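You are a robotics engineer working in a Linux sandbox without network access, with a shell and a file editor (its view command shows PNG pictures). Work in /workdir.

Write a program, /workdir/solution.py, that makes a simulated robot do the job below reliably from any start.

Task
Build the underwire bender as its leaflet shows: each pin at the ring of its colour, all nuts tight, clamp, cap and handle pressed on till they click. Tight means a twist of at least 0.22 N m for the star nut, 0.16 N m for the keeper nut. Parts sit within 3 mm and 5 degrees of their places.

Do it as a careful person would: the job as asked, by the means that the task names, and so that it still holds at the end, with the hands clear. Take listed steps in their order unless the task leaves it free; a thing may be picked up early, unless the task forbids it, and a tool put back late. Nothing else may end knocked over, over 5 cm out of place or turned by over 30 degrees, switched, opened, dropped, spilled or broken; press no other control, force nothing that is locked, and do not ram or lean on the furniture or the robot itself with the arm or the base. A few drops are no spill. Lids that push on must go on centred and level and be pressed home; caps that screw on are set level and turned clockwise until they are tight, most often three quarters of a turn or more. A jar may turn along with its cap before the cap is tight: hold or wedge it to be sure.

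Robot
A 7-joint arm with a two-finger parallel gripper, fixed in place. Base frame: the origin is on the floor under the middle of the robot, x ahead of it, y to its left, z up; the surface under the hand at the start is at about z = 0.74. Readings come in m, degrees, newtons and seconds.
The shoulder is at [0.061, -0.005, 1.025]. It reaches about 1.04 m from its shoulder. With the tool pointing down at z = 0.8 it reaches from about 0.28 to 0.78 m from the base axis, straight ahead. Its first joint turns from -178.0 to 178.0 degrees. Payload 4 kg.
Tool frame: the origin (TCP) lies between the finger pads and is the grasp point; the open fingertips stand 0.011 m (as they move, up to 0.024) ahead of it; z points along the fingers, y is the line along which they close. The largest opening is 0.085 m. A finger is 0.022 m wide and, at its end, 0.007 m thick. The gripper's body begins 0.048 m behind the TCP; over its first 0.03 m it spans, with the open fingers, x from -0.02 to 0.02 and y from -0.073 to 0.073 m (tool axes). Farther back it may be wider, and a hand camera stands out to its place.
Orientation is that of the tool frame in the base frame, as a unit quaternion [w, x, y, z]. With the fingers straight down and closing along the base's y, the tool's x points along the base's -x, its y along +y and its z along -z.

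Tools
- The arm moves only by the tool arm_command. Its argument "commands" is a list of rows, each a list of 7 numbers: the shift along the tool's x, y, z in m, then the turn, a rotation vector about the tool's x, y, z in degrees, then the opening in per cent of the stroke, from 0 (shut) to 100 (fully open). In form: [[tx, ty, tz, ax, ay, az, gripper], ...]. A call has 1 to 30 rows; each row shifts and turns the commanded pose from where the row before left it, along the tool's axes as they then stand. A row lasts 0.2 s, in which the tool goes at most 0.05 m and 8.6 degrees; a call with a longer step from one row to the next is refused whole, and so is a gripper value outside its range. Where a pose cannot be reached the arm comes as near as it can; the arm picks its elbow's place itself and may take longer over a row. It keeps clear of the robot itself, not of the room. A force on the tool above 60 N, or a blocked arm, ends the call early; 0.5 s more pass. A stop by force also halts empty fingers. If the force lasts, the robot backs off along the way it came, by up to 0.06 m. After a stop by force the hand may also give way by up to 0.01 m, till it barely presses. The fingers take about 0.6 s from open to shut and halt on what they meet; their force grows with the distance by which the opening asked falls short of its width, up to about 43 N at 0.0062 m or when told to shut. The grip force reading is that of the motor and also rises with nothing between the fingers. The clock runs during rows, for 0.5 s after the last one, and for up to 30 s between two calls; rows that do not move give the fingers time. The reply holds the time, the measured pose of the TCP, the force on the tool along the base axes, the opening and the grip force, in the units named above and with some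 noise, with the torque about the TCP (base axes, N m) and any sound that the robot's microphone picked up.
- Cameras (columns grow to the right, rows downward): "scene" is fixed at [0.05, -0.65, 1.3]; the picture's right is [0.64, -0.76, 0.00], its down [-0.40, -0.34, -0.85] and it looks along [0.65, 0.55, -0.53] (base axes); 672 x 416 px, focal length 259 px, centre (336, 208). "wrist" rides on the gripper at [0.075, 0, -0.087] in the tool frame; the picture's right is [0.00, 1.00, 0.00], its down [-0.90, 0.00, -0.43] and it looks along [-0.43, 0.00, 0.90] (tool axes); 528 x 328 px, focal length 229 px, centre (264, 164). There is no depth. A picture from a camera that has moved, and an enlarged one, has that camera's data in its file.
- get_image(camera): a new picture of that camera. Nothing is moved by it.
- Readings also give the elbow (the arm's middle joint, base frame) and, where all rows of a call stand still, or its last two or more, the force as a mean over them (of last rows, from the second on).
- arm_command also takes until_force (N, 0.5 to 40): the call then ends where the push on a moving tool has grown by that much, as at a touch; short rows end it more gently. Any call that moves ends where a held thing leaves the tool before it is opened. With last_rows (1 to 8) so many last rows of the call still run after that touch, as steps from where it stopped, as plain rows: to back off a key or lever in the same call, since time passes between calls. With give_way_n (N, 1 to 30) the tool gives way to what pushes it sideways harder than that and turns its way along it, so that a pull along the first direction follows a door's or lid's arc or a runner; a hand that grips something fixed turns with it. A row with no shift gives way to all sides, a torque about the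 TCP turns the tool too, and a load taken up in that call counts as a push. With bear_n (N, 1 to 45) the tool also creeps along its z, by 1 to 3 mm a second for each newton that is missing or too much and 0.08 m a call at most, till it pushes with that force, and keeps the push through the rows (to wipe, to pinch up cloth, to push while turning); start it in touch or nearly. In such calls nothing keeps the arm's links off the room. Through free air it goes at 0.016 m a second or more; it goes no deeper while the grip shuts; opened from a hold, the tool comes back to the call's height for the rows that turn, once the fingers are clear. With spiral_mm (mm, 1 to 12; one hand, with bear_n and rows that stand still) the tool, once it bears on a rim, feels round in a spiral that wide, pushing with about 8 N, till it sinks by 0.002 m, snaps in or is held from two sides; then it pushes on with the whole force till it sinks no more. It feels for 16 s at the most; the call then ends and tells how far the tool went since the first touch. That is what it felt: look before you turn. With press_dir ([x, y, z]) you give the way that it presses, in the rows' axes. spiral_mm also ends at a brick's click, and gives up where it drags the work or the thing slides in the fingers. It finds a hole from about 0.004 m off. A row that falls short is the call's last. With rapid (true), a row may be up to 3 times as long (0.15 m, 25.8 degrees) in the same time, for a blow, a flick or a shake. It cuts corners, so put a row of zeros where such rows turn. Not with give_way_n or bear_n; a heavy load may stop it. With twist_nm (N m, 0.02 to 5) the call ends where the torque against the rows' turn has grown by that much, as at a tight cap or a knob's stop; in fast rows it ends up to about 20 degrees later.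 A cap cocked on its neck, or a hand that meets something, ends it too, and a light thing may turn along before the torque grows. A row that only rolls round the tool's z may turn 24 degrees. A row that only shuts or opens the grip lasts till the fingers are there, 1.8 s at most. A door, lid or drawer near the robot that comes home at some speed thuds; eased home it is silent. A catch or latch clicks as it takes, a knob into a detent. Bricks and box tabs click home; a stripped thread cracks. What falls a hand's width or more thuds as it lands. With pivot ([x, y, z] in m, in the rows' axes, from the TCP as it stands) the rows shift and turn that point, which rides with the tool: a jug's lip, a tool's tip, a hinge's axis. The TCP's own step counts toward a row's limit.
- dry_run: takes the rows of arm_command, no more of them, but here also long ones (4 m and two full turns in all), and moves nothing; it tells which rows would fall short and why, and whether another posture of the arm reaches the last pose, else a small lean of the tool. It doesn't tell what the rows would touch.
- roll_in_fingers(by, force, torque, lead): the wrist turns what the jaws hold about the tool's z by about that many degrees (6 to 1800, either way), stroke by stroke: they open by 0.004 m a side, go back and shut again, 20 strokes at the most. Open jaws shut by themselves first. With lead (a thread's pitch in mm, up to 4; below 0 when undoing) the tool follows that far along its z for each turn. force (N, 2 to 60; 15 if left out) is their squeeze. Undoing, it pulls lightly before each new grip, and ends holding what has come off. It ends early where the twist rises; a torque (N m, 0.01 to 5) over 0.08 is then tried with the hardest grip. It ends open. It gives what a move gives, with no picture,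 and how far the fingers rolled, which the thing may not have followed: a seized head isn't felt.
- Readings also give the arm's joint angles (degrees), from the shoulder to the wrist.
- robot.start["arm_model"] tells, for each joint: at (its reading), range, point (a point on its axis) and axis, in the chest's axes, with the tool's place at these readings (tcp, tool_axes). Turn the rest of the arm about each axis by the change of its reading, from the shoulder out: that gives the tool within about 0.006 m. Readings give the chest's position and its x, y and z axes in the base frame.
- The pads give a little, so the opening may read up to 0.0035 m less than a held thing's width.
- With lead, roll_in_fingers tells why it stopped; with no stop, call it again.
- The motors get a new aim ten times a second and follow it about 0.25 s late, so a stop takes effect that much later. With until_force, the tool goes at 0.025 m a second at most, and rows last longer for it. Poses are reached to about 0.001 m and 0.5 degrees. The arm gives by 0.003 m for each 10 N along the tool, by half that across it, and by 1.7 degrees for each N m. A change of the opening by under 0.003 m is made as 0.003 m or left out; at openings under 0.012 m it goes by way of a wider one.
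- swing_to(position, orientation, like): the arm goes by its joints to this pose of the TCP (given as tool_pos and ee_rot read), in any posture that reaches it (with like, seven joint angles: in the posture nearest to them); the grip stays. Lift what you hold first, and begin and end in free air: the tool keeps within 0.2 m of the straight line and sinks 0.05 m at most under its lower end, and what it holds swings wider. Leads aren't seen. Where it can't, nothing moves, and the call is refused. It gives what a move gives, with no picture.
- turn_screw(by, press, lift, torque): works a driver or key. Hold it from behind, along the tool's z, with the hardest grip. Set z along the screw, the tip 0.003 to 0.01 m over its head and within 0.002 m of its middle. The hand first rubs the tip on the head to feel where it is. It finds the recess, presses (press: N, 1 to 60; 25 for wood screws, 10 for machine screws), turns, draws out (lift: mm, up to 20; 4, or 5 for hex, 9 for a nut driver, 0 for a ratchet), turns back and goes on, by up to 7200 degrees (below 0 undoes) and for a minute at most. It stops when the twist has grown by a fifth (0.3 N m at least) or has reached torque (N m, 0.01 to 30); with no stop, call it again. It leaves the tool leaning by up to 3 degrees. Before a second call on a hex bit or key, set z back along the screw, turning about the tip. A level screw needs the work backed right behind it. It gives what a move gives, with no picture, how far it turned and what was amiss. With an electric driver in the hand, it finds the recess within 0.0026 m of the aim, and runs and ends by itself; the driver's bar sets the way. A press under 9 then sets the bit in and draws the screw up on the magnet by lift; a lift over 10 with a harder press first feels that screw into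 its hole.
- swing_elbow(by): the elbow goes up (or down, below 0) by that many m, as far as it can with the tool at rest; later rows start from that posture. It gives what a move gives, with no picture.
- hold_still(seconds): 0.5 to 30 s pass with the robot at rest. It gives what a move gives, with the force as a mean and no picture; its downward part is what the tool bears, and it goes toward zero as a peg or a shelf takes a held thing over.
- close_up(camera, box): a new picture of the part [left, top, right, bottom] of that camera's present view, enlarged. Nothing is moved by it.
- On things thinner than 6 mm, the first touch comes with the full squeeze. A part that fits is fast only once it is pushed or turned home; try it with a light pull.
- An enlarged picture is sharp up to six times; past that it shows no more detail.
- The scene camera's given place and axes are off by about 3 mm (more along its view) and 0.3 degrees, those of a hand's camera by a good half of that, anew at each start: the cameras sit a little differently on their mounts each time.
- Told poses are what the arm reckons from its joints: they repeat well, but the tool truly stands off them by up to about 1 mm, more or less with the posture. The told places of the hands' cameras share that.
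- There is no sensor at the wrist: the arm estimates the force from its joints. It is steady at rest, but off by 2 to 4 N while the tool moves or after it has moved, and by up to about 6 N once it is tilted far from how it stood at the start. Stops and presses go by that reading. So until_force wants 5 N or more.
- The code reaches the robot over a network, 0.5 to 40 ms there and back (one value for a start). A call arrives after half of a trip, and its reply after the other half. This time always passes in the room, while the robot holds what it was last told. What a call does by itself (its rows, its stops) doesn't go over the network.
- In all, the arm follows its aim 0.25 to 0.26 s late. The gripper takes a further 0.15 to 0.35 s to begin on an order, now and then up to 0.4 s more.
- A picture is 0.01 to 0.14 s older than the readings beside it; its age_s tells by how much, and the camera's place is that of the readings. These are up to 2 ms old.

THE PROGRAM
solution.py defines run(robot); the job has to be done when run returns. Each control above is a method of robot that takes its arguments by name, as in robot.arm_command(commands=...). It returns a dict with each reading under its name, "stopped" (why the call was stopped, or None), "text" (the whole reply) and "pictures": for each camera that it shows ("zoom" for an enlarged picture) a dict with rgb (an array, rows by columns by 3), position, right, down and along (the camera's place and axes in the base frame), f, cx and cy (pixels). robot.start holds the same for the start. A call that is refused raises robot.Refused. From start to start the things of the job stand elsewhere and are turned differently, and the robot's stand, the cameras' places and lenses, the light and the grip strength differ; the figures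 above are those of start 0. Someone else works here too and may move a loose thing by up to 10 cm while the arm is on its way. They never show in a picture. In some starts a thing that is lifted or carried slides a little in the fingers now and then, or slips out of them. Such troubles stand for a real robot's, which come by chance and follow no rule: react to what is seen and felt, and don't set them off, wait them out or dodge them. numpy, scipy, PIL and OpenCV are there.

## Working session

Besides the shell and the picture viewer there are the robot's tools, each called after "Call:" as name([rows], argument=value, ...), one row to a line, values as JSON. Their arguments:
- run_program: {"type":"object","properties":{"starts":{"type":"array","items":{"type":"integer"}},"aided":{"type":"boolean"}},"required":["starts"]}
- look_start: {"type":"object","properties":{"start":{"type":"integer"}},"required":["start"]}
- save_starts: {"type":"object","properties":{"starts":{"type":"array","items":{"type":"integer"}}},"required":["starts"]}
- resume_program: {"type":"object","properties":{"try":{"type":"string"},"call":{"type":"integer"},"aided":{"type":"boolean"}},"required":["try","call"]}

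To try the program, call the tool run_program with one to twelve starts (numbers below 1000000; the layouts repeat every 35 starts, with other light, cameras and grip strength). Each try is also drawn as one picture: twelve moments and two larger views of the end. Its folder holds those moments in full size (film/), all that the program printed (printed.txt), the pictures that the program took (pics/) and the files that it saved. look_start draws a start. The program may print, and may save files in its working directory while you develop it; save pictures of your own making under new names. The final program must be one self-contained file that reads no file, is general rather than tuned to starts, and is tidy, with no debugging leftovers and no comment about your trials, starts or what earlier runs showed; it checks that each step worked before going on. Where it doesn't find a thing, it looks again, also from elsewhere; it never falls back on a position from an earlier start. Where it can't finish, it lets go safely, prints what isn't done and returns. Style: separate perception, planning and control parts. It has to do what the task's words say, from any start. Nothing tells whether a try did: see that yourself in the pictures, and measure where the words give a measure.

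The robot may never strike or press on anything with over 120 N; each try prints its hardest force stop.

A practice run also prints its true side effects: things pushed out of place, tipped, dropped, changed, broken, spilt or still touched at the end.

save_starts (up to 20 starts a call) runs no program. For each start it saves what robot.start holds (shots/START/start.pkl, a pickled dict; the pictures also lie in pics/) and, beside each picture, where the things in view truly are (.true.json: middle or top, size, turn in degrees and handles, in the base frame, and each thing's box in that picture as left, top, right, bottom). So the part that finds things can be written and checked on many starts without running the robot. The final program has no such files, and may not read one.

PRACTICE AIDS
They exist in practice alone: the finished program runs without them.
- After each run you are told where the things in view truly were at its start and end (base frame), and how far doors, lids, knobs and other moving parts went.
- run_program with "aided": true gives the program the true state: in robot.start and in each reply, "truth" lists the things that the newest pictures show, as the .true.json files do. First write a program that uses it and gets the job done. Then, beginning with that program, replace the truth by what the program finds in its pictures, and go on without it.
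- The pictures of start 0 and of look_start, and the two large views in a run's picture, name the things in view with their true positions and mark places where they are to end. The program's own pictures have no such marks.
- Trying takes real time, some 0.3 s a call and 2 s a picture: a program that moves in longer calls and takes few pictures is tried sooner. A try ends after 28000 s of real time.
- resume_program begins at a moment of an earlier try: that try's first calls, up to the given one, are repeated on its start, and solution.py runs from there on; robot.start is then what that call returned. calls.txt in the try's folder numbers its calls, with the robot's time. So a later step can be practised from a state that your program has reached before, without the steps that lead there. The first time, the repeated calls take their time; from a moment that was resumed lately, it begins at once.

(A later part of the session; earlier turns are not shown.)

```bash
cd /workdir && cat src/d_scene.py
```

```text
CLOSE_SLACK = 2.0       # gloss makes colours less sure from close by


def tint_of(rgb, white):
    """Lightness, redness and yellowness of colours, against the colour of the bench."""
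    tones = np.sqrt((rgb + 4.0) / (np.asarray(white, np.float32) + 4.0))
    red, green, blue = tones[..., 0], tones[..., 1], tones[..., 2]
    lightness = (red + green + blue) / 3.0
    return np.stack([lightness, (red - green) / (lightness + 0.3), ((red + green) / 2.0 - blue) / (lightness + 0.3)], -1)


def likeness(tints, wanted, slack=1.0):
    """From 0 to 1: how well colours match an entry of TINTS, whose leeways the slack widens.

    Dark things take on some of the hue of what they mirror.
    """
    lightness, leeway, *hue = wanted
    hue_leeway = 0.009 + 0.25 * np.hypot(*hue) + 0.25 * max(0.64 - lightness, 0.0)
    misfit = ((tints[..., 0] - lightness) / leeway) ** 2 + ((tints[..., 1:] - hue) ** 2).sum(-1) / hue_leeway ** 2
    return np.exp(-0.5 * misfit / slack ** 2).astype(np.float32)


def bare(tints):
    """1 for the colours of the bench top and of the tape on it, in light or shade."""
    plain = (np.hypot(tints[..., 1], tints[..., 2]) < 0.035) & (tints[..., 0] > 0.62)
    return (plain | (likeness(tints, TAPE_TINT) > 0.3)).astype(np.float32)


def bench_colour(views, plate):
    """The usual colour of the bench top round the plate."""
    x, y = np.mgrid[-0.4:0.4:0.01, -0.2:0.1:0.01].reshape(2, -1)
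    points = np.column_stack([x, y, np.full(len(x), -PLATE_THICKNESS)])
    points = carry(plate, points[((points < PLATE.box[0] - 0.02) | (points > PLATE.box[1] + 0.02))[:, :2].any(1)])
    return np.median(np.vstack([sample(view.rgb, view.project(points[view.shows(points)])) for view in views]), 0)


def colour_support(views, white, name, pose, slack):
    """How well the visible surface of a part at that pose has the part's colour."""
    shape, found = SHAPES[name], []
    for view in views:
        points = shape.spots[~shape.blocks(shape.spots, carry(inverse(pose), view.eye), 0.8 * MM)]
        points = carry(pose, points)
        pixels = view.project(points[view.shows(points)])
        found.append(likeness(tint_of(sample(view.smooth, pixels), white), TINTS[name], slack))
    found = np.concatenate(found)
    return float(found.sum() / (len(found) + 10.0))


def attitudes(name, tumbled):
    """Poses in which a thing may rest on a level floor, with its middle over the origin."""
    shape, rotations = SHAPES[name], [np.eye(3)]
    if name == "leaflet":
        return [frame(3.5 * MM * UP, turn("x", 90.0 - LEAFLET_LEAN))]
    if shape.is_round and (tumbled or shape.size[2] > 2.0 * shape.size[0]):
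        rotations.append(turn("y", 90.0))
    if tumbled and name not in REVERSIBLE:
        rotations.append(turn("y", 180.0))
    return [frame(-(rotation @ shape.middle) + np.abs(rotation[2]) @ shape.size / 2.0 * UP, rotation) for rotation in rotations]


def resting_freedom(shape, pose, spread):
    """How a resting part's pose may differ from a guess: level things stay level, lying ones may lean."""
    if shape.is_round and abs(pose[2, 2]) > 0.9:
        return on_bench(spread, 0.0, 0.6 * MM)
    if shape.is_round:
        return on_bench(spread, 6.0, spread) + freedoms(turns=[8.0 * unit(np.cross(pose[:3, 2], UP))])
    return on_bench(spread, 4.0, 0.6 * MM)


def tipping_axes(shape, pose):
    return [unit(np.cross(pose[:3, 2], UP))] if shape.is_round and abs(pose[2, 2]) < 0.5 else [pose[:3, 0], pose[:3, 1]]


def tipping_freedom(shape, pose):
    return on_bench(4.0 * MM, 6.0, 4.0 * MM) + freedoms(turns=[8.0 * axis for axis in tipping_axes(shape, pose)])


def leaning(shape, pose, slopes, floor):
    """Guesses for a thing that is tipped by each of the slopes, with its lowest point on the floor."""
    guesses = [nudged(pose, np.array([0.0, 0.0, 0.0, *(np.radians(slope) * axis)]), carry(pose, shape.middle))
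               for axis in tipping_axes(shape, pose) for slope in slopes]
    return [shifted(guess, (floor - carry(guess, shape.surface)[:, 2].min()) * UP) for guess in guesses]


def plan_outline(shape, rest, step):
    """Points and tangents of the edges that a resting thing shows from above, at their commonest height."""
    points, tangents = shape.edges(carry(inverse(rest), 10.0 * UP), step)
    points, tangents = carry(rest, points), tangents @ rest[:3, :3].T
    beside = cKDTree(points[:, :2]).query_ball_point(points[:, :2], 1.5 * MM + step)
    topmost = np.array([points[others, 2].max() for others in beside]) < points[:, 2] + 3.0 * MM
    near = (np.abs(points[:, 2, None] - points[:, 2]) < 3.0 * MM) & topmost & (points[:, 2] < 0.1)
    main = near[near.sum(1).argmax()]
    return points[main], tangents[main]


@dataclass(eq=False)
class Sighting:
    score: float
    name: str
    pose: np.ndarray

    @property
    def middle(self):
        return carry(self.pose, SHAPES[self.name].middle)


def rate(views, white, name, pose, freedom=None, reach=3.0, slack=1.0):
    """A guess fitted to the pictures and rated by its edges and its colour."""
    shape = SHAPES[name]
    views = [view for view in views if view.shows(carry(pose, shape.spots[:20])).any()]
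    if not views:
        return Sighting(0.0, name, pose)
    pose = align(views, shape, pose, freedom or resting_freedom(shape, pose, 3.0 * MM), reach)
    return Sighting(edge_support(views, shape, pose) * colour_support(views, white, name, pose, slack) ** 0.5, name, pose)


def refine(view, white, name, pose):
    """A resting part's pose from a close picture; it may have rolled a little, point the other way or have tipped over."""
    shape = SHAPES[name]
    lying = shape.is_round and abs(pose[2, 2]) < 0.9
    ends = (0.0, 180.0) if lying and name not in REVERSIBLE else (0.0,)

    def best(poses, shifts, yaws):
        guesses = [nudged(pose, np.array([x, y, 0.0, 0.0, 0.0, np.radians(yaw)]), carry(pose, shape.middle))
                   for pose in poses for x in shifts for y in shifts for yaw in yaws]
        return max((rate([view], white, name, guess, on_bench(3.0 * MM, 3.0, 0.4 * MM), 10.0, CLOSE_SLACK) for guess in guesses),
                   key=lambda seen: seen.score)

    seen, shifts = best([pose], [0.0], ends), (-4.0 * MM, 0.0, 4.0 * MM)
    if seen.score < 0.6:
        yaws = [end + swerve for end in ends for swerve in ((-8.0, 0.0, 8.0) if lying else (0.0,))]
        seen = max(seen, best([pose], shifts, yaws), key=lambda seen: seen.score)
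    if seen.score < 0.6 and shape.is_round and shape.size[2] < shape.size[0]:
        foot = np.append(carry(seen.pose, shape.middle)[:2], carry(pose, shape.surface)[:, 2].min())
        other = best([flat(*foot, yaw) @ rest for rest in attitudes(name, True)
                      for yaw in (range(0, 360, 20) if abs(rest[2, 2]) < 0.9 else [0])], shifts, [0.0])
        seen = other if other.score > 1.15 * seen.score else seen
    return seen


class Finder:
    """Looks for things of known shape and colour in a few views of a patch of the bench."""

    def __init__(self, views, bench, low, high):
        self.views, self.bench = views, bench
        self.charts = [Chart(bench.origin, low, high, cell) for cell in (1.5 * MM, 3.0 * MM)]
        self.tints = [tint_of(view.smooth, bench.white) for view in views]
        self.known = {}

    def colour(self, chart, test, level):
        """From 0 to 1 for each cell: whether all views pass a test of their tints at that height."""
        layers = (chart.lay(view, np.log1p(8.0 * test(tints)), level) for view, tints in zip(self.views, self.tints))
        return np.expm1(chart.merge(self.views, layers, level, 0.001)) / 8.0

    def _guesses(self, name, rest, floor, count):
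        """Poses at which the outline and the colour of a thing seen from above match best."""
        shape, rest = SHAPES[name], shifted(rest, floor * UP)
        chart = self.charts[int(shape.size.max() > 0.06)]
        ground = PLATE_THICKNESS if floor in LEDGES else floor
        room = np.abs(self.bench.floors(chart) - ground) < MM
        if not room.any():
            return []
        chart = chart.around(room, 0.03) if floor else chart
        points, tangents = plan_outline(shape, rest, chart.cell / 2.0)
        level, body = points[:, 2].mean(), carry(rest, shape.spots)
        grain = chart.grain(self.views, level)
        colour = self.colour(chart, lambda tints: likeness(tints, TINTS[name]), level - 2.0 * MM)
        turns = 1 if shape.is_round and abs(rest[2, 2]) > 0.9 else int(4.5 * np.abs(points[:, :2]).max() / chart.cell)
        best, yaws = np.zeros(chart.size[::-1], np.float32), np.zeros(chart.size[::-1], np.float32)
        for yaw in np.arange(turns) * 360.0 / turns:
            rotation = turn("z", yaw)
            score = 0.1 + answer(grain, stencil(points @ rotation.T, tangents @ rotation.T, chart.cell))
            score *= 0.05 + np.maximum(cv2.filter2D(colour, -1, footprint(body @ rotation.T, chart.cell)), 0.0)
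            yaws[score > best] = yaw
            best = np.maximum(best, score)
        best *= ndimage.binary_dilation(np.abs(self.bench.floors(chart) - ground) < MM, iterations=2)
        return [frame(chart.points(cell), chart.origin[:3, :3] @ turn("z", yaws[cell[::-1]])) @ rest
                for cell in peaks(best, count, 5)]

    def sightings(self, name, floor, tumbled):
        """Where a thing may be resting at that height over the bench."""
        if (name, floor) not in self.known:
            shape = SHAPES[name]
            count = 3 if floor in LEDGES[1:] else 12 if name in LOOK_ALIKES + ("leaflet",) else 5
            guesses = [guess for rest in attitudes(name, tumbled) for guess in self._guesses(name, rest, floor, count)]
            guesses += [nudged(guess, np.array([0.0, 0.0, 0.0, 0.0, 0.0, np.pi]), carry(guess, shape.middle))
                        for guess in guesses if abs(guess[2, 2]) < 0.3 and name not in REVERSIBLE]
            rise = freedoms([3.0 * MM * UP] * (floor in LEDGES[1:]))
            found = [rate(self.views, self.bench.white, name, guess, resting_freedom(shape, guess, 3.0 * MM) + rise)
                     for guess in guesses]
            tippable = [seen for seen in found if abs(seen.pose[2, 2]) < 0.3 or tumbled and shape.size[0] > 2.0 * shape.size[2]]
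            if tippable and name in PINCHES:
                found.append(self._tipped(max(tippable, key=lambda seen: seen.score + self.bench.plausible(seen)), floor))
            self.known[name, floor] = found
        return self.known[name, floor]

    def rule_out(self, name, place):
        for found in self.known.values():
            found[:] = [seen for seen in found if seen.name != name or np.linalg.norm(seen.middle - place) > 8.0 * MM]

    def _tipped(self, sighting, floor):
        """The sighting, or a better one in which the thing rests with one side on something."""
        shape, best = SHAPES[sighting.name], sighting
        for slopes in ((-40.0, -25.0, -12.0, 12.0, 25.0, 40.0), (-8.0, 0.0, 8.0)):
            found = [rate(self.views, self.bench.white, best.name, guess, tipping_freedom(shape, guess))
                     for guess in leaning(shape, best.pose, slopes, self.bench.z + floor)]
            best = max([best] + found, key=lambda seen: seen.score)
        return best if best.score > 1.08 * sighting.score else sighting

    def bench_top(self):
        """Corners of the area that has the bench's colour."""
        chart = self.charts[1]
        plain = ndimage.binary_opening(self.colour(chart, bare, 0.0) > 0.5, iterations=2)
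        return chart.points(cv2.convexHull(np.argwhere(plain)[:, ::-1].astype(np.int32))[:, 0])

    def clutter(self):
        """Points on whatever stands on the bench and is none of the known things.

        A column is solid up to the height at which some view sees past it, to the bench or to a known thing.
        """
        chart, behind = self.charts[1], []
        for view, tints in zip(self.views, self.tints):
            mask = bare(tints)
            for points in (part.points for part in self.bench.located()):
                points = points[carry(inverse(view.pose), points)[:, 2] > 0.02]
                if len(points):
                    outline = cv2.convexHull(np.round(view.project(points)).astype(np.int32))
                    cv2.fillConvexPoly(mask, outline, 1.0)
                    cv2.polylines(mask, [outline], True, 1.0, 7)
            behind.append(cv2.medianBlur(mask, 5) * view.clear)
        solid = ndimage.binary_erosion(self.bench.floors(chart) == 0.0, iterations=2, border_value=1)
        found = []
        for level in np.arange(4.0 * MM, 0.15, 5.0 * MM):
            seen = sum(chart.lay(view, view.clear, level) > 0.99 for view in self.views)
            free = sum(chart.lay(view, mask, level) > 0.5 for view, mask in zip(self.views, behind))
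            above = solid & (free == 0) & (seen > 0)
            shell = solid & ~ndimage.binary_erosion(above) if found else above & False
            found.append(chart.points(np.argwhere(shell)[:, ::-1], level - 5.0 * MM))
            solid = above
        tall = np.argwhere(solid)[:, ::-1]
        return np.vstack(found + [chart.points(tall, level) for level in np.arange(0.145, 0.25, 0.02)])


class Bench:
    """What is known of the bench and of the things on it."""
    SURE = 0.28

    def __init__(self, plate):
        self.base = Part("base plate", plate, seated=True)
        self.parts = [self.base, Part("leaflet"), Part("pin rack")] + [Part(step.name) for step in STEPS]
        self.white, self.top, self.rings = None, None, {}
        self.clutter, self.mistakes = np.empty((0, 3)), []

    @property
    def plate(self):
        return self.base.pose

    @property
    def origin(self):
        return shifted(self.plate, -PLATE_THICKNESS * UP)

    @property
    def z(self):
        return self.origin[2, 3]

    def located(self):
        return [part for part in self.parts if part.pose is not None]

    def loose(self, name):
        return [part for part in self.parts if part.name == name and not part.seated]

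    def seated(self, name):
        return next(part for part in self.parts if part.name == name and part.seated)

    def seat(self, step):
        """The pose in which a step's part belongs."""
        base = self.plate if step.carrier is None else self.seated(step.carrier).pose
        return base @ frame((np.array(step.seat) + (*self.rings.get(step.name, (0.0, 0.0)), 0.0)) * MM)

    def obstacles(self, without=None):
        return np.vstack([self.clutter, *[part.points for part in self.located() if part is not without]])

    def floors(self, chart):
        """For each cell the height at which a thing would rest there; negative where none can."""
        floors = np.full(chart.size[::-1], -1.0, np.float32)
        chart.fill(floors, self.top, 0.0)
        chart.fill(floors, self.base.points, PLATE_THICKNESS)
        for part in self.located():
            if part.name == "pin rack":
                chart.fill(floors, part.points, RACK_HOLE_FLOOR)
            elif not part.seated:
                chart.fill(floors, part.points, -1.0)
        return floors

    def screen(self, view, without=None):
        """Tells a view which known things may hide others."""
        view.screens[1:] = [(part.shape, part.pose) for part in self.located() if part is not without]
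        return view

    def plausible(self, sighting):
        """A sighting's score, lowered where the thing is unlikely to be; 0 off the bench, in the air or inside a known thing."""
        shape, middle = SHAPES[sighting.name], sighting.middle
        points, under = carry(sighting.pose, shape.spots), carry(sighting.pose, shape.surface[::3]) - 5.0 * MM * UP
        if sighting.name in PINCHES and self.inset(middle) < 0.0:
            return 0.0
        borne = sighting.name not in PINCHES or under[:, 2].min() < self.z + 2.0 * MM
        for other in self.located():
            back = inverse(other.pose)
            if other.shape.contains(carry(back, points), MM).mean() > 0.15 or np.linalg.norm(other.middle - middle) < 10.0 * MM:
                return 0.0
            borne = borne or other.shape.contains(carry(back, under), 0.0).any()
        doubts = sum(name == sighting.name and np.linalg.norm(place - middle) < 8.0 * MM for name, place in self.mistakes)
        was_found = all(part.last_seen is not None for part in self.loose(sighting.name) if part.pose is None)
        doubts += was_found and np.any(np.linalg.norm(self.clutter - middle, axis=1) < 10.0 * MM)
        reach = np.interp(carry(inverse(self.plate), middle)[0], (-0.53, -0.46, 0.42, 0.47), (0.6, 1.0, 1.0, 0.6))
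        return sighting.score * borne * reach * 0.7 ** doubts

    def inset(self, point):
        """How far inside the edge of the bench top a point lies."""
        return cv2.pointPolygonTest(self.top[:, :2].astype(np.float32), (float(point[0]), float(point[1])), True)

    def find_missing(self, finder, tumbled):
        """Looks for all things whose place is unknown, the most striking ones first."""
        for names in [[name] for name in TINTS if name not in LOOK_ALIKES] + [LOOK_ALIKES]:
            missing = [part for part in self.parts if part.name in names and part.pose is None]
            for view in finder.views:
                self.screen(view)
            found = []
            for name in {part.name for part in missing}:
                floors = [RACK_HOLE_FLOOR] if name in STOP_PINS else [0.0]
                for floor in {*floors, 0.0, *LEDGES} if tumbled and name in PINCHES else floors:
                    found += finder.sightings(name, floor, tumbled and name in PINCHES)
            while missing:
                found = [sighting for sighting in found if any(part.name == sighting.name for part in missing)]
                best = max(found, key=self.plausible, default=None)
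                if best is None or self.plausible(best) < self.SURE:
                    break
                part = next(part for part in missing if part.name == best.name)
                part.pose = best.pose
                missing.remove(part)
                if len(self.clutter):
                    self.clutter = self.clutter[cKDTree(part.points[:, :2]).query(self.clutter[:, :2])[0] > 12.0 * MM]

    def disown(self, part):
        """Notes that a part is not where it was taken to be."""
        self.mistakes.append((part.name, part.middle))
        part.last_seen, part.pose = part.middle if part.last_seen is None else part.last_seen, None

    def recheck(self, views):
        """Forgets the place of each loose thing that the views should show there and don't."""
        for part in self.located():
            if part.seated or part.name == "leaflet":
                continue
            spots = carry(part.pose, part.shape.spots[:40])
            showing = [view for view in views if self.screen(view, part).shows(spots).mean() > 0.8
                       and unit(view.eye - part.middle)[2] > 0.75]
            if len(showing) > 1:
                seen = rate(showing, self.white, part.name, part.pose, slack=1.5)
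                part.last_seen, part.pose = part.middle, seen.pose if seen.score > self.SURE else None

    def find_rings(self, views):
        """Notes at which of the plate's holes the ring of each stop pin's colour is painted."""
        redness = []
        for hole in STOP_HOLES:
            points = carry(self.plate, np.column_stack([arc(*hole, 7.5), np.zeros(49)]) * MM)
            colours = [sample(view.smooth, view.project(points[view.shows(points)])) for view in views]
            redness.append(np.median(tint_of(np.vstack(colours), self.white)[:, 1]))
        for name in STOP_PINS:
            match = np.array(redness) / TINTS[name][2]
            if match.max() < 0.4:
                raise Trouble(f"the ring for the {name} is not in sight")
            self.rings[name] = STOP_HOLES[match.argmax()]


def fit_hold(view, shape, hold):
    """A held part's pose in the tool frame, which may have slid along the pads, and how well the picture bears it out."""
    x, y, z = view.tool[:3, :3].T

    def fitted(guess, slide):
        pose = view.tool @ guess
        turns = [3.0 * y, 0.5 * x] + [2.0 * pose[:3, 2]] * (not shape.is_round)
        pose = align([view], shape, pose, freedoms([2.0 * MM * x, 0.7 * MM * y, slide * z], turns), 6.0)
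        return inverse(view.tool) @ pose, edge_support([view], shape, pose)

    steady, free = fitted(hold, 0.1 * MM), fitted(hold, 2.0 * MM)
    if steady[1] < 0.55:
        slides = itertools.product(np.arange(-6.0, 7.0, 3.0) * MM, np.arange(-3.0, 10.0, 3.0) * MM, np.radians([-10.0, 0.0, 10.0]))
        guesses = [nudged(hold, np.array([dx, 0.0, dz, 0.0, tilt, 0.0]), fingertip(view.opening) * UP) for dx, dz, tilt in slides]
        free = max([free] + [fitted(guess, 2.0 * MM) for guess in guesses], key=lambda fit: fit[1])
    slid = np.linalg.norm(carry(free[0], shape.middle) - carry(steady[0], shape.middle)) > 1.6 * MM
    return free if slid and free[1] > steady[1] + 0.03 else steady
```

```bash
cd /workdir && cat src/e_plan.py src/f_grasp.py
```

```text
# ======================================================================== planning

def tool_rotation(azimuth, tilt=0.0, roll=0.0):
    """Fingers down with the camera toward the azimuth; a positive tilt leans the fingers that way."""
    return turn("z", azimuth) @ turn("y", -tilt) @ turn("x", 180.0 + roll)


def tool_angles(pose):
    azimuth, pitch, roll = Rotation.from_matrix(pose[:3, :3] @ turn("x", 180.0)).as_euler("ZYX", degrees=True)
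    return np.array([azimuth, -pitch, roll])


class Reach:
    """The arm's kinematics in its elbow-up posture."""

    def __init__(self, start):
        chest = frame(start["chest position"], np.array(start["chest axes"]).T)
        points = carry(chest, start["arm_model"]["point"])
        self.shoulder = np.array([*points[0, :2], points[1, 2]])
        self.upper, self.fore = np.linalg.norm(points[3] - points[1]), np.linalg.norm(points[5] - points[3])
        self.hand = np.linalg.norm(carry(chest, start["arm_model"]["tcp"]) - points[5])

    def bearing(self, point):
        return np.degrees(np.arctan2(point[1] - self.shoulder[1], point[0] - self.shoulder[0]))

    def radius(self, point):
        return np.linalg.norm(np.asarray(point)[..., :2] - self.shoulder[:2], axis=-1)

    def joints(self, poses):
        """Joint angles for an array of tool poses; the elbow's is negative where they are too far."""
        poses = np.asarray(poses)
        wrist = poses[:, :3, 3] - self.hand * poses[:, :3, 2] - self.shoulder
        span, a, b = np.linalg.norm(wrist, axis=1), self.upper, self.fore
        base = np.arctan2(wrist[:, 1], wrist[:, 0])
        elbow = np.arccos(np.clip((span ** 2 - a * a - b * b) / (2 * a * b), -1.0, 1.0))
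        shoulder = np.arccos(wrist[:, 2] / span) - np.arctan2(b * np.sin(elbow), a + b * np.cos(elbow))
        forearm = Rotation.from_euler("ZY", np.column_stack([base, shoulder + elbow])).as_matrix()
        rest = forearm.transpose(0, 2, 1) @ poses[:, :3, :3] @ turn("z", 180.0)
        return np.degrees(np.column_stack([
            base, shoulder, 0.0 * base, np.where(span < a + b, elbow, -1.0), -np.arctan2(rest[:, 1, 2], rest[:, 0, 2]),
            np.arccos(np.clip(rest[:, 2, 2], -1.0, 1.0)), -np.arctan2(rest[:, 2, 1], -rest[:, 2, 0])]))

    def slack(self, poses):
        """Degrees left to the nearest joint limit or singular posture."""
        q = self.joints(poses)
        return np.min([170.0 - np.abs(q[:, 0]), q[:, 1] - 6.0, q[:, 3] - 14.0, 141.0 - q[:, 3], 105.0 - np.abs(q[:, 4]),
                       q[:, 5] - 12.0, 114.0 - q[:, 5], 158.0 - np.abs(q[:, 6])], axis=0)

    def at_radius(self, point, radius):
        """The point moved toward or away from the arm's base."""
        return point + (radius - self.radius(point)) * unit((point - self.shoulder) * (1.0, 1.0, 0.0))

    def blend(self, start, goal):
        """Poses along a line that bows round the base; the wrist turns the way that stays inside its range."""
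        ends = [tool_angles(pose) for pose in (start, goal)]
        for angles, pose in zip(ends, (start, goal)):
            bearing = self.bearing(pose[:3, 3])
            angles[0] = bearing + wrapped(angles[0] - bearing)
        way, least = goal[:3, 3] - start[:3, 3], min(self.radius(start[:3, 3]), self.radius(goal[:3, 3]), 0.42)
        count = int(max(np.linalg.norm(way) / 0.02, np.linalg.norm(ends[1] - ends[0]) / 4.0)) + 1
        poses = []
        for share in np.arange(1, count + 1) / count:
            point = start[:3, 3] + share * way
            angles = ends[0] + share * (ends[1] - ends[0])
            poses.append(frame(self.at_radius(point, max(self.radius(point), least)), tool_rotation(*angles)))
        return poses


FINGER_GAP = 4.0 * MM
HOVER = 50.0 * MM
TILTS = (0, 10, -10, 20, -20, 30, -30, 35, -35, 40, -40, 45, -45, 50, 55)


def hand_boxes(*openings):
    """Rows of (low corner, high corner) in the tool frame."""
    boxes = np.array([box for opening in openings for box in finger_boxes(opening)] + BODY_BOXES) * MM
    return np.stack([boxes[:, 0::2], boxes[:, 1::2]], 1)


def opening_for(pinch):
    return min(pinch.width * MM + 2.0 * FINGER_GAP, STROKE)


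def pinch_boxes(pinch):
    """The room that the hand needs to shut on a part or to let it go."""
    return hand_boxes(pinch.width * MM, opening_for(pinch))


def load_box(shape, hold):
    points = carry(hold, shape.surface)
    return np.array([[points.min(0), points.max(0)]])


def spans(tool, boxes):
    """Lowest and highest coordinates of each box in the base frame."""
    middles, halves = carry(tool, boxes.mean(1)), (boxes[:, 1] - boxes[:, 0]) / 2.0 @ np.abs(tool[:3, :3]).T
    return middles - halves, middles + halves


def clearance(tool, boxes, points, limit, above=-np.inf):
    """Least distance, up to the limit, from the boxes to those points that stand above a height."""
    low, high = spans(tool, boxes)
    least, most = low.min(0) - limit, high.max(0) + limit
    points = points[points[:, 2] > max(least[2], above)]
    points = points[((points > least) & (points < most)).all(1)]
    local, found = carry(inverse(tool), points).astype(np.float32), limit
    for box, bottom in zip(boxes.astype(np.float32), low[:, 2]):
        near = local[points[:, 2] > bottom - limit]
        if len(near):
            gaps = np.maximum(np.maximum(box[0] - near, near - box[1]), 0.0)
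            found = min(found, float(np.sqrt(np.einsum("ij,ij->i", gaps, gaps).min())))
    return found


def pinch_azimuths(pinch, pose):
    """The tool's azimuths at which level jaws meet the faces squarely."""
    if pinch.across is None and abs(pose[2, 2]) > 0.96:
        return np.arange(0.0, 360.0, 10.0)
    across = unit(np.cross(pose[:3, 2], UP)) if pinch.across is None else pose[:3, :3] @ pinch.across
    return heading(across) + np.array([-90.0, 90.0]) if abs(across[2]) < 0.25 else np.empty(0)


def pinch_pose(pinch, shape, pose, azimuth, tilt, deepest=1.0):
    """The tool's pose for a pinch: the pads cover the faces and stay off whatever the part rests on."""
    point = carry(pose, np.array(pinch.point) * MM)
    rotation, tip = tool_rotation(azimuth, tilt), fingertip(pinch.width * MM)
    anchor = rotation @ (-PAD_HALF_WIDTH * np.clip(tilt / 50.0, -1.0, 1.0), 0.0, tip)
    lowest = rotation @ (-PAD_HALF_WIDTH * np.sign(tilt), 0.0, tip)
    depth = pinch.depth * MM
    if pose[2, 2] < 0.96:
        depth = min(point[2] - carry(pose, shape.surface)[:, 2].min() - 1.5 * MM, 12.0 * MM)
    return frame(point - (anchor[0], anchor[1], min(depth, deepest) + lowest[2]), rotation)


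def settled(shape, pose, floor):
    """The pose that a part takes when it is let go nearly upright or nearly lying."""
    excess = np.radians(lean_of(pose) - 90.0 * round(lean_of(pose) / 90.0))
    pose = nudged(pose, np.array([0.0, 0.0, 0.0, *(excess * unit(np.cross(pose[:3, 2], UP)))]), carry(pose, shape.middle))
    return shifted(pose, (floor - carry(pose, shape.surface)[:, 2].min()) * UP)


def squared_up(hold, pinch):
    """A part's pose in the tool frame once the closing pads have centred and squared it."""
    point = carry(hold, np.array(pinch.point) * MM)
    if pinch.across is None:
        axis = hold[:3, 2]
        step = np.cross(axis, unit(axis * (1.0, 0.0, 1.0)))
    else:
        across = unit(hold[:3, :3] @ pinch.across)
        step = np.cross(across, (0.0, np.sign(across[1]), 0.0))
    return nudged(hold, np.array([0.0, -point[1], 0.0, *step]), point)


@dataclass
class Move:
    """A way to take a part and to set it down."""
    pinch: Pinch
    pick: np.ndarray
    hold: np.ndarray
    place: np.ndarray
    cost: float
    placing: callable       # gives (cost, place) for a pinch and a hold

    @property
    def opening(self):
        return opening_for(self.pinch)


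class Planner:
    """Chooses grasps, places and routes that the arm can reach and that keep the hand clear."""
    AMPLE, LEAST, ROUTE_GAP = 9.0 * MM, 1.5 * MM, 14.0 * MM

    def __init__(self, reach, bench):
        self.reach, self.bench = reach, bench

    def posture_costs(self, tools, rise):
        """What each pose costs the arm, there and that much higher up."""
        tools = np.array(tools)
        raised = tools.copy()
        raised[:, 2, 3] += rise
        slack = np.minimum(self.reach.slack(tools), self.reach.slack(raised))
        lean = np.degrees(np.arccos(np.clip(-tools[:, 2, 2], -1.0, 1.0)))
        wrist = self.reach.joints(tools)[:, 6]
        costs = (lean / 12.0) ** 2 + (wrist / 100.0) ** 2 + 0.02 * np.maximum(16.0 - slack, 0.0) ** 2
        return np.where(slack > 0.0, costs, np.inf)

    def crowding(self, tool, boxes, points):
        """What the hand's nearness to other things costs at a grasp."""
        bottoms = spans(tool, boxes)[0][:, 2]
        pads, body = bottoms[:-len(BODY_BOXES)].min(), bottoms[-len(BODY_BOXES):].min()
        gap = clearance(tool, boxes, points, self.AMPLE, min(pads, body - 2.0 * self.AMPLE))
        if pads < self.bench.z + 0.3 * MM or body < self.bench.z + 2.0 * self.AMPLE or gap < self.LEAST:
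            return np.inf
        return 0.5 * ((self.AMPLE - gap) / MM) ** 2

    def cheapest(self, tools, costs, boxes, points):
        best = (np.inf, None)
        for index in np.argsort(costs):
            if costs[index] >= best[0]:
                break
            total = costs[index] + self.crowding(tools[index], boxes, points)
            if total < best[0]:
                best = (total, tools[index])
        return best

    def grasps(self, part):
        """(cost, pinch, tool pose) of the grasps within reach, the cheapest first."""
        depths = [(0.0, 1.0)] + [(8.0, 3.5 * MM)] * bool(part.pose[2, 2] < 0.96)
        found = [(pinch.cost + cost, pinch, pinch_pose(pinch, part.shape, part.pose, azimuth, tilt, deepest))
                 for pinch in PINCHES[part.name] for azimuth in pinch_azimuths(pinch, part.pose)
                 for tilt in TILTS for cost, deepest in depths]
        efforts = self.posture_costs([tool for _, _, tool in found], HOVER) if found else []
        return sorted(((cost + effort, pinch, tool) for effort, (cost, pinch, tool) in zip(efforts, found) if effort < np.inf),
                      key=lambda grasp: grasp[0])

    def seating(self, part, seat, rise, most_lean, pinch, hold):
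        """(cost, tool pose) of the best way to bring a held part to its seat."""
        spins = range(0, 360, 10) if part.is_round else [0]
        tools = np.array([seat @ flat(0, 0, 0, spin) for spin in spins]) @ inverse(hold)
        costs = self.posture_costs(tools, rise)
        costs[(-tools[:, 2, 2] < np.cos(np.radians(most_lean + 0.5))) | (np.abs(tools[:, 2, 1]) > 0.1)] = np.inf
        return self.cheapest(tools, costs, pinch_boxes(pinch), self.bench.obstacles(part))

    def parking(self, part, berths, lean, pinch, hold):
        """(cost, tool pose) of the best way to leave a held part in one of the berths, upright (lean 0) or lying (90).

        A squat part may be let go a little askew and a little over the bench; it drops into place by itself.
        """
        shape, boxes, tools, costs = part.shape, pinch_boxes(pinch), [], []
        leeway = 0.4 * abs(np.degrees(np.arctan2(shape.size[0], shape.size[2])) - lean) if part.is_round else 3.0
        excess = (np.degrees(np.arctan2(hold[0, 2], -hold[2, 2])) + 2.5) % 5.0 - 2.5
        for tilt in np.arange(min(TILTS), max(TILTS) + 1.0, 5.0) + excess:
            tool = frame(rotation=tool_rotation(0.0, tilt))
            tool = flat(0.0, 0.0, 0.0, -heading((tool @ hold)[:3, 2]) if lean else 0.0) @ tool
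            askew, bottom = abs(lean_of(tool @ hold) - lean), carry(tool @ hold, shape.surface)[:, 2].min()
            drop = max(bottom + MM - spans(tool, boxes[:-len(BODY_BOXES)])[0][:, 2].min(), 0.0)
            if askew <= leeway and drop < 6.0 * MM:
                tool = shifted(tool, np.append(-carry(tool @ hold, shape.middle)[:2], drop - bottom))
                tools += [berth @ tool for _, berth in berths]
                costs += [cost + 15.0 * (askew / leeway) ** 2 + 0.5 * (drop / MM) ** 2 for cost, berth in berths]
        if not tools:
            return np.inf, None
        return self.cheapest(tools, costs + self.posture_costs(tools, HOVER), boxes, self.bench.obstacles(part))

    def move(self, part, placing):
        """The cheapest way to take a part and to set it down, or None."""
        points, own = self.bench.obstacles(part), part.points
        best, known = Move(None, None, None, None, np.inf, placing), {}
        for cost, pinch, tool in self.grasps(part):
            if cost >= best.cost:
                break
            hold = squared_up(inverse(tool) @ part.pose, pinch)
            key = (pinch, *np.round(hold[:3, 2:] if part.is_round else hold[:3], 3).ravel())
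            if key not in known:
                known[key] = placing(pinch, hold)
            cost, place = cost + known[key][0], known[key][1]
            if cost < best.cost:
                cost += self.crowding(tool, pinch_boxes(pinch), points)
                if cost < best.cost and clearance(tool, hand_boxes(opening_for(pinch)), own, MM) >= 0.8 * MM:
                    best = Move(pinch, tool, hold, place, cost, placing)
        return best if best.cost < np.inf else None

    def spots(self, part, near):
        """(cost, point) of a few free places on the bench where the arm works at ease."""
        grid = np.mgrid[-0.36:0.36:0.012, -0.24:0.12:0.012].reshape(2, -1).T
        points = carry(self.bench.origin, np.column_stack([grid, np.zeros(len(grid))]))
        inside = [self.bench.inset(point) for point in points]
        planned = [carry(self.bench.seat(step), SHAPES[step.name].surface) for step in STEPS if step.carrier is None]
        room = cKDTree(np.vstack([self.bench.obstacles(part), *planned])[:, :2]).query(points[:, :2], distance_upper_bound=0.2)[0]
        room = np.minimum(np.minimum(room, inside), 0.2) - part.shape.size.max() / 2.0
        costs = (np.maximum(0.045 - room, 0.0) / 0.01) ** 2 + np.linalg.norm(points - near, axis=1) / 0.2
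        costs += (np.maximum(np.abs(self.reach.radius(points) - 0.5) - 0.08, 0.0) / 0.02) ** 2
        costs[room < 0.012] = np.inf
        found = []
        while len(found) < 4 and costs.min() < np.inf:
            index = costs.argmin()
            found.append((costs[index], points[index]))
            costs[np.linalg.norm(points - points[index], axis=1) < 0.06] = np.inf
        return found

    def parkings(self, part, near, may_stand):
        """Ways to leave a part on a free place, the better first: upright, then lying ready to be stood up.

        A berth is a frame on the bench; the top end of a part that lies in it points along its x.
        """
        berths = [(cost, flat(*spot, yaw)) for cost, spot in self.spots(part, near) for yaw in range(0, 360, 10)]
        if may_stand:
            yield partial(self.parking, part, berths, 0.0)
        if part.is_round:
            pinch, points, rest = PINCHES[part.name][0], self.bench.obstacles(part), attitudes(part.name, True)[1]
            tools = [pinch_pose(pinch, part.shape, berth @ rest, yaw_of(berth) + 180.0, 50.0) for _, berth in berths]
            efforts = [effort if effort == np.inf else effort + self.crowding(tool, pinch_boxes(pinch), points)
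                       for effort, tool in zip(self.posture_costs(tools, HOVER), tools)]
            berths = [(cost + min(effort, 60.0), berth) for (cost, berth), effort in zip(berths, efforts)]
            yield partial(self.parking, part, berths, 90.0)

    def _ease(self, part, points):
        """The cost of the best grasp of a part among these obstacles."""
        best = np.inf
        for cost, pinch, tool in self.grasps(part):
            if cost >= best:
                break
            best = min(best, cost + self.crowding(tool, pinch_boxes(pinch), points))
        return best

    def neighbours(self, points, within):
        """(distance, part) of the loose parts of the kit that lie so near to some points, the nearest first."""
        tree = cKDTree(points[:, :2])
        found = [(tree.query(part.points[:, :2], distance_upper_bound=within)[0].min(), part)
                 for part in self.bench.located() if part.name in PINCHES and not part.seated]
        return sorted((pair for pair in found if pair[0] < within), key=lambda pair: pair[0])

    def shut_in(self, step):
        """The loose parts that would be hard to get at once the step is done."""
        added = carry(self.bench.seat(step), SHAPES[step.name].surface)
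        found = []
        for distance, part in self.neighbours(added, 0.07):
            points = self.bench.obstacles(part)
            if part.name != step.name and (distance < 4.0 * MM or self._ease(part, np.vstack([points, added]))
                                           > max(self._ease(part, points) + 6.0, 18.0)):
                found.append(part)
        return found

    def staging(self, part):
        """A move that leaves a part easier to take, or None; a pin is only stood on its tip if it stands already."""
        placings = self.parkings(part, part.middle, part.name not in PINS or lean_of(part.pose) < 10.0)
        return next(filter(None, (self.move(part, placing) for placing in placings)), None)

    def pressing(self, part):
        """A tool pose that sets the shut fingertips on top of a part, or None."""
        top = carry(part.pose, part.shape.box[1] * UP)
        rotations = [tool_rotation(azimuth, tilt) for azimuth in range(0, 360, 10) for tilt in (0, 10, -10, 20)]
        tools = [frame(top - fingertip(0.0) * rotation[:, 2], rotation) for rotation in rotations]
        return self.cheapest(tools, self.posture_costs(tools, HOVER), hand_boxes(0.0), self.bench.obstacles(part))[1]

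    def viewpoint(self, spot, height):
        """A tool pose from which the camera looks at a spot on the bench from about that height, or None."""
        tools, costs = [], []
        for slant, swerve, drop in itertools.product(range(-35, 45, 5), range(-60, 61, 30), (0.0, 0.04)):
            rotation = tool_rotation(yaw_of(self.bench.plate) + 90.0 + swerve, CAMERA_TILT + slant)
            along = rotation @ MOUNT[:3, 2]
            tools.append(frame(spot + along * (height - drop) / along[2] - rotation @ MOUNT[:3, 3], rotation))
            costs.append((slant / 15.0) ** 2 + (swerve / 30.0) ** 2 + drop / 0.04)
        costs = np.where(self.reach.slack(tools) > 8.0, costs, np.inf)
        boxes, points = hand_boxes(STROKE), self.bench.obstacles()
        return next((tools[index] for index in np.argsort(costs) if costs[index] < np.inf
                     and clearance(tools[index], boxes, points, 0.025) >= 0.025), None)

    def _way_out(self, end, level, pull, upright):
        """Two poses: straight up toward a level as far as the arm goes, then on that level, drawn in and perhaps upright."""
        steps = [shifted(end, share * (level - end[2, 3]) * UP) for share in np.linspace(0.0, 1.0, 6)]
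        slack = self.reach.slack(steps)
        above = steps[np.flatnonzero(slack >= min(slack[0], 0.0) - 2.0)[-1]]
        radius = self.reach.radius(end[:3, 3])
        point = self.reach.at_radius(steps[-1][:3, 3], max(radius - pull, min(radius + pull, 0.45)))
        return above, frame(point, tool_rotation(tool_angles(end)[0]) if upright else end[:3, :3])

    def route(self, start, goal, boxes):
        """Waypoints up, across and down, as low and as straight as keeps the hand and its load clear."""
        points, least_slack = self.bench.obstacles(), min(0.0, self.reach.slack([start, goal]).min()) - 4.0
        hang = min(spans(frame(rotation=end[:3, :3]), boxes)[0][:, 2].min() for end in (start, goal))
        lowest = max(start[2, 3], goal[2, 3], self.bench.z + self.ROUTE_GAP - hang)
        ways = itertools.product((0.0, 0.015, 0.03, 0.05, 0.08, 0.12, 0.2), (0.0, 0.05, 0.1, 0.2), (False, True))
        for rise, pull, upright in sorted(ways, key=lambda way: way[0] + 0.7 * way[1] + 0.03 * way[2]):
            out, back = (self._way_out(end, lowest + rise, pull, upright) for end in (start, goal))
            corners = [*out, *back[::-1]]
            path = corners[:1] + [pose for a, b in zip(corners, corners[1:])
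                                  if not np.allclose(a, b) for pose in self.reach.blend(a, b)]
            if self.reach.slack(path).min() > least_slack and self._is_clear(path, boxes, points):
                return [*path, goal]
        raise Trouble("there is no clear way for the hand")

    def _is_clear(self, path, boxes, points):
        """Whether a path keeps its distance; it may begin and end nearer to things than that."""
        ends = [(end[:3, 3], clearance(end, boxes, points, self.ROUTE_GAP)) for end in (path[0], path[-1])]
        for tool in path:
            wanted = min(max(gap - MM, 3.0 * MM) + 0.1 * np.linalg.norm(tool[:3, 3] - place) for place, gap in ends)
            wanted = min(wanted, self.ROUTE_GAP)
            if clearance(tool, boxes, points, wanted) < wanted or spans(tool, boxes)[0][:, 2].min() < self.bench.z + 8.0 * MM:
                return False
        return True
```

```bash
cd /workdir && cat src/g_control.py
```

```text
# ======================================================================== control

class Arm:
    """The robot's controls, in terms of tool poses in the base frame."""
    ROW_SHIFT, ROW_TURN, ROWS = 0.045, 8.2, 30

    def __init__(self, robot):
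        self.robot, self.reach = robot, Reach(robot.start)
        self.mount, self.opening, self.clicks = MOUNT, STROKE, 0
        self._read(robot.start)
        self.aim = self.pose
        picture = robot.start["pictures"]["wrist"]
        self.focal, self.frame_size = picture["f"], np.array(picture["rgb"].shape[1::-1], float)

    def _read(self, reply):
        w, x, y, z = reply["ee_rot"]
        self.pose = frame(reply["tool_pos"], Rotation.from_quat([x, y, z, w]).as_matrix())
        self.width, self.force, self.twist = reply["grip_width"], np.array(reply["force"]), reply["moment"][2]
        self.joints, self.stopped = reply["joint angles"], reply["stopped"]
        self.clicks += any(word in str(reply.get("heard")) for word in ("snap", "click"))

    def call(self, control, **arguments):
        try:
            reply = getattr(self.robot, control)(**arguments)
        except self.robot.Refused as refusal:
            raise Trouble(f"{control} was refused: {refusal}") from refusal
        if "tool_pos" in reply:
            self._read(reply)
        return reply

    def _row(self, shift=(0.0, 0.0, 0.0), rotation=(0.0, 0.0, 0.0)):
        return [float(value) for value in (*shift, *rotation, 100.0 * self.opening / STROKE)]

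    def _rows(self, waypoints):
        """Rows through the waypoints, with the pose that each leads to; short hops are joined."""
        rows, at = [], self.aim
        for index, goal in enumerate(waypoints):
            if len(waypoints) > index + 1 and self._on_the_way(at, goal, waypoints[index + 1]):
                continue
            distance, angle = gap_between(at, goal)
            count = max(int(np.ceil(max(distance / self.ROW_SHIFT, angle / self.ROW_TURN))), 1)
            shift = (goal[:3, 3] - at[:3, 3]) / count
            rotation = Rotation.from_matrix(at[:3, :3].T @ goal[:3, :3]).as_rotvec() / count
            for _ in range(count):
                row = self._row(at[:3, :3].T @ shift, np.degrees(rotation))
                at = frame(at[:3, 3] + shift, at[:3, :3] @ cv2.Rodrigues(rotation)[0])
                rows.append((row, at))
        return rows

    def _on_the_way(self, at, via, goal):
        distance, angle = gap_between(at, goal)
        detour = gap_between(at, via)[0] + gap_between(via, goal)[0] - distance
        return distance < self.ROW_SHIFT and angle < self.ROW_TURN and detour < 0.1 * MM

    def _off_aim(self, distance, angle):
        return np.any(np.greater(gap_between(self.aim, self.pose), (distance, angle)))

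    def follow(self, waypoints, rest=0, **options):
        """Moves through the waypoints and rests for so many rows; tells whether it came to the end of them."""
        rows = self._rows(waypoints)
        rows += [(self._row(), rows[-1][1])] * rest
        for first in range(0, len(rows), self.ROWS):
            batch = rows[first:first + self.ROWS]
            reply = self.call("arm_command", commands=[row for row, _ in batch], **options)
            self.aim = batch[-1][1]
            if not self.stopped and any(key.startswith("out of reach") for key in reply) and self._off_aim(3.0 * MM, 2.0):
                self.stopped = "out of reach"
            if self.stopped:
                self.aim = self.pose
                return False
        return True

    def glide(self, waypoints, rest=3):
        """A move through free air, after which the reckoned aim is trimmed to the readings."""
        went = self.follow(waypoints, rest)
        if went and self._off_aim(8.0 * MM, 5.0):
            self.call("hold_still", seconds=1.0)
        arrived = went and not self._off_aim(8.0 * MM, 5.0)
        if not arrived or (rest and self._off_aim(1.2 * MM, 0.8)):
            self.aim = self.pose
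        if not arrived:
            raise Trouble(f"a free move fell short ({self.stopped or 'it lags'})")

    def rise(self, height):
        self.glide([shifted(self.aim, height * UP)], rest=0)

    def trim(self, goal):
        """Takes out the small level offset that a move leaves."""
        for _ in range(3):
            offset = (goal[:3, 3] - self.pose[:3, 3]) * (1.0, 1.0, 0.0)
            if np.linalg.norm(offset) < 0.35 * MM:
                return
            self.glide([shifted(self.aim, offset)], rest=2)

    def feel_down(self, z, force):
        """Goes straight down to a height or till it touches; gives how far above that height it ends."""
        self.follow([shifted(self.aim, (z - self.pose[2, 3]) * UP)], until_force=force)
        return self.pose[2, 3] - z

    def spiral(self, width):
        """Feels round for a hole, bearing straight down."""
        down = [float(value) for value in -self.pose[2, :3]]
        self.call("arm_command", commands=[self._row()] * 5, bear_n=10.0, spiral_mm=width / MM, press_dir=down)
        self.aim = self.pose

    def push_till_click(self, most):
        """Bears down harder and harder, till something clicks or up to that force, and eases off."""
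        before, idle = self.clicks, self.force[2]
        for _ in range(20):
            went = self.follow([shifted(self.aim, -2.2 * MM * UP)], rest=2)
            if not went or self.clicks > before or self.force[2] - min(idle, 3.0) > most:
                break
        self.follow([shifted(self.aim, (self.pose[2, 3] + 2.0 * MM - self.aim[2, 3]) * UP)], rest=1)

    def roll(self, degrees, lead, torque):
        """Turns a nut stroke by stroke and ends open; tells whether the torque was reached."""
        self.call("roll_in_fingers", by=float(degrees), lead=lead, torque=torque)
        self.aim, self.opening = self.pose, self.width
        return "rose to the torque" in str(self.stopped)

    def _twist_after(self, degrees):
        """Turns about the tool's axis and gives the mean of a few readings of the torque about the vertical."""
        self.follow([self.aim @ flat(0.0, 0.0, 0.0, degrees)], rest=2)
        return np.mean([self.twist] + [self.call("hold_still", seconds=0.5)["moment"][2] for _ in range(2)])

    def wring(self, least, most):
        """A last, slow stroke on a nut with the hardest grip, till the fingers slip or the torque is the most allowed.

        Tells whether the torque rose over the least; it is measured against a stroke with open fingers.
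        """
        opening, peak = self.opening, 0.0
        self.glide([self.aim @ flat(0.0, 0.0, 0.0, -60.0)], rest=0)
        idle = np.mean([self._twist_after(5.0) for _ in range(3)])
        self.grip(0.0)
        for _ in range(10):
            twist = self._twist_after(5.0) - idle
            peak = max(peak, twist)
            if peak > most or (peak > 1.4 * least and twist < peak - least):
                break
        self.grip(opening)
        return peak > least

    def grip(self, opening):
        self.opening = float(np.clip(opening, 0.0, STROKE))
        self.call("arm_command", commands=[self._row()])

    def unwind(self):
        """Turns the last joint back to the middle of its range."""
        self.glide([self.aim @ flat(0.0, 0.0, 0.0, share * self.joints[6]) for share in (0.25, 0.5, 0.75, 1.0)], rest=0)

    def ease_posture(self, bench_origin):
        """Brings the elbow up and the wrist back to where the planner takes them to be."""
        _, shoulder, swivel, _, forearm, wrist, hand = self.joints
        if shoulder < -10.0 or abs(swivel) > 60.0 or abs(forearm) > 140.0 or wrist < 0.0 or abs(hand) > 168.0:
            self.stand_by(self.reach.bearing(bench_origin[:3, 3]), bench_origin[2, 3])
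        elif abs(swivel) > 20.0:
            self.call("swing_elbow", by=0.3)

    def stand_by(self, bearing, floor):
        """Goes up and takes an easy posture, looking down from high over the bench."""
        place = self.reach.shoulder + turn("z", bearing) @ (0.42, 0.0, 0.0)
        pose = frame((*place[:2], floor + 0.36), tool_rotation(bearing, CAMERA_TILT))
        self.follow([shifted(self.aim, max(pose[2, 3] - self.aim[2, 3], 0.0) * UP)])
        x, y, z, w = Rotation.from_matrix(pose[:3, :3]).as_quat().tolist()
        self.call("swing_to", position=pose[:3, 3].tolist(), orientation=[w, x, y, z],
                  like=self.reach.joints([pose])[0].tolist())
        self.aim = self.pose

    def look(self, point=None, span=None):
        """A wrist picture; with a point and a span (m), enlarged to show that much around it."""
        zoom, size = 1.0, self.frame_size
        if span is not None:
            local = carry(inverse(self.pose @ self.mount), point)
            zoom = float(np.clip(size[1] * local[2] / (self.focal * span), 1.0, 6.0))
        if zoom > 1.1:
            half = size / zoom / 2.0
            middle = np.clip(size / 2.0 + self.focal * local[:2] / local[2], half, size - half)
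            picture = self.call("close_up", camera="wrist", box=[*(middle - half).tolist(), *(middle + half).tolist()])
            return View(picture["pictures"]["zoom"], self.pose, self.mount, self.width)
        return View(self.call("get_image", camera="wrist")["pictures"]["wrist"], self.pose, self.mount, self.width)
```

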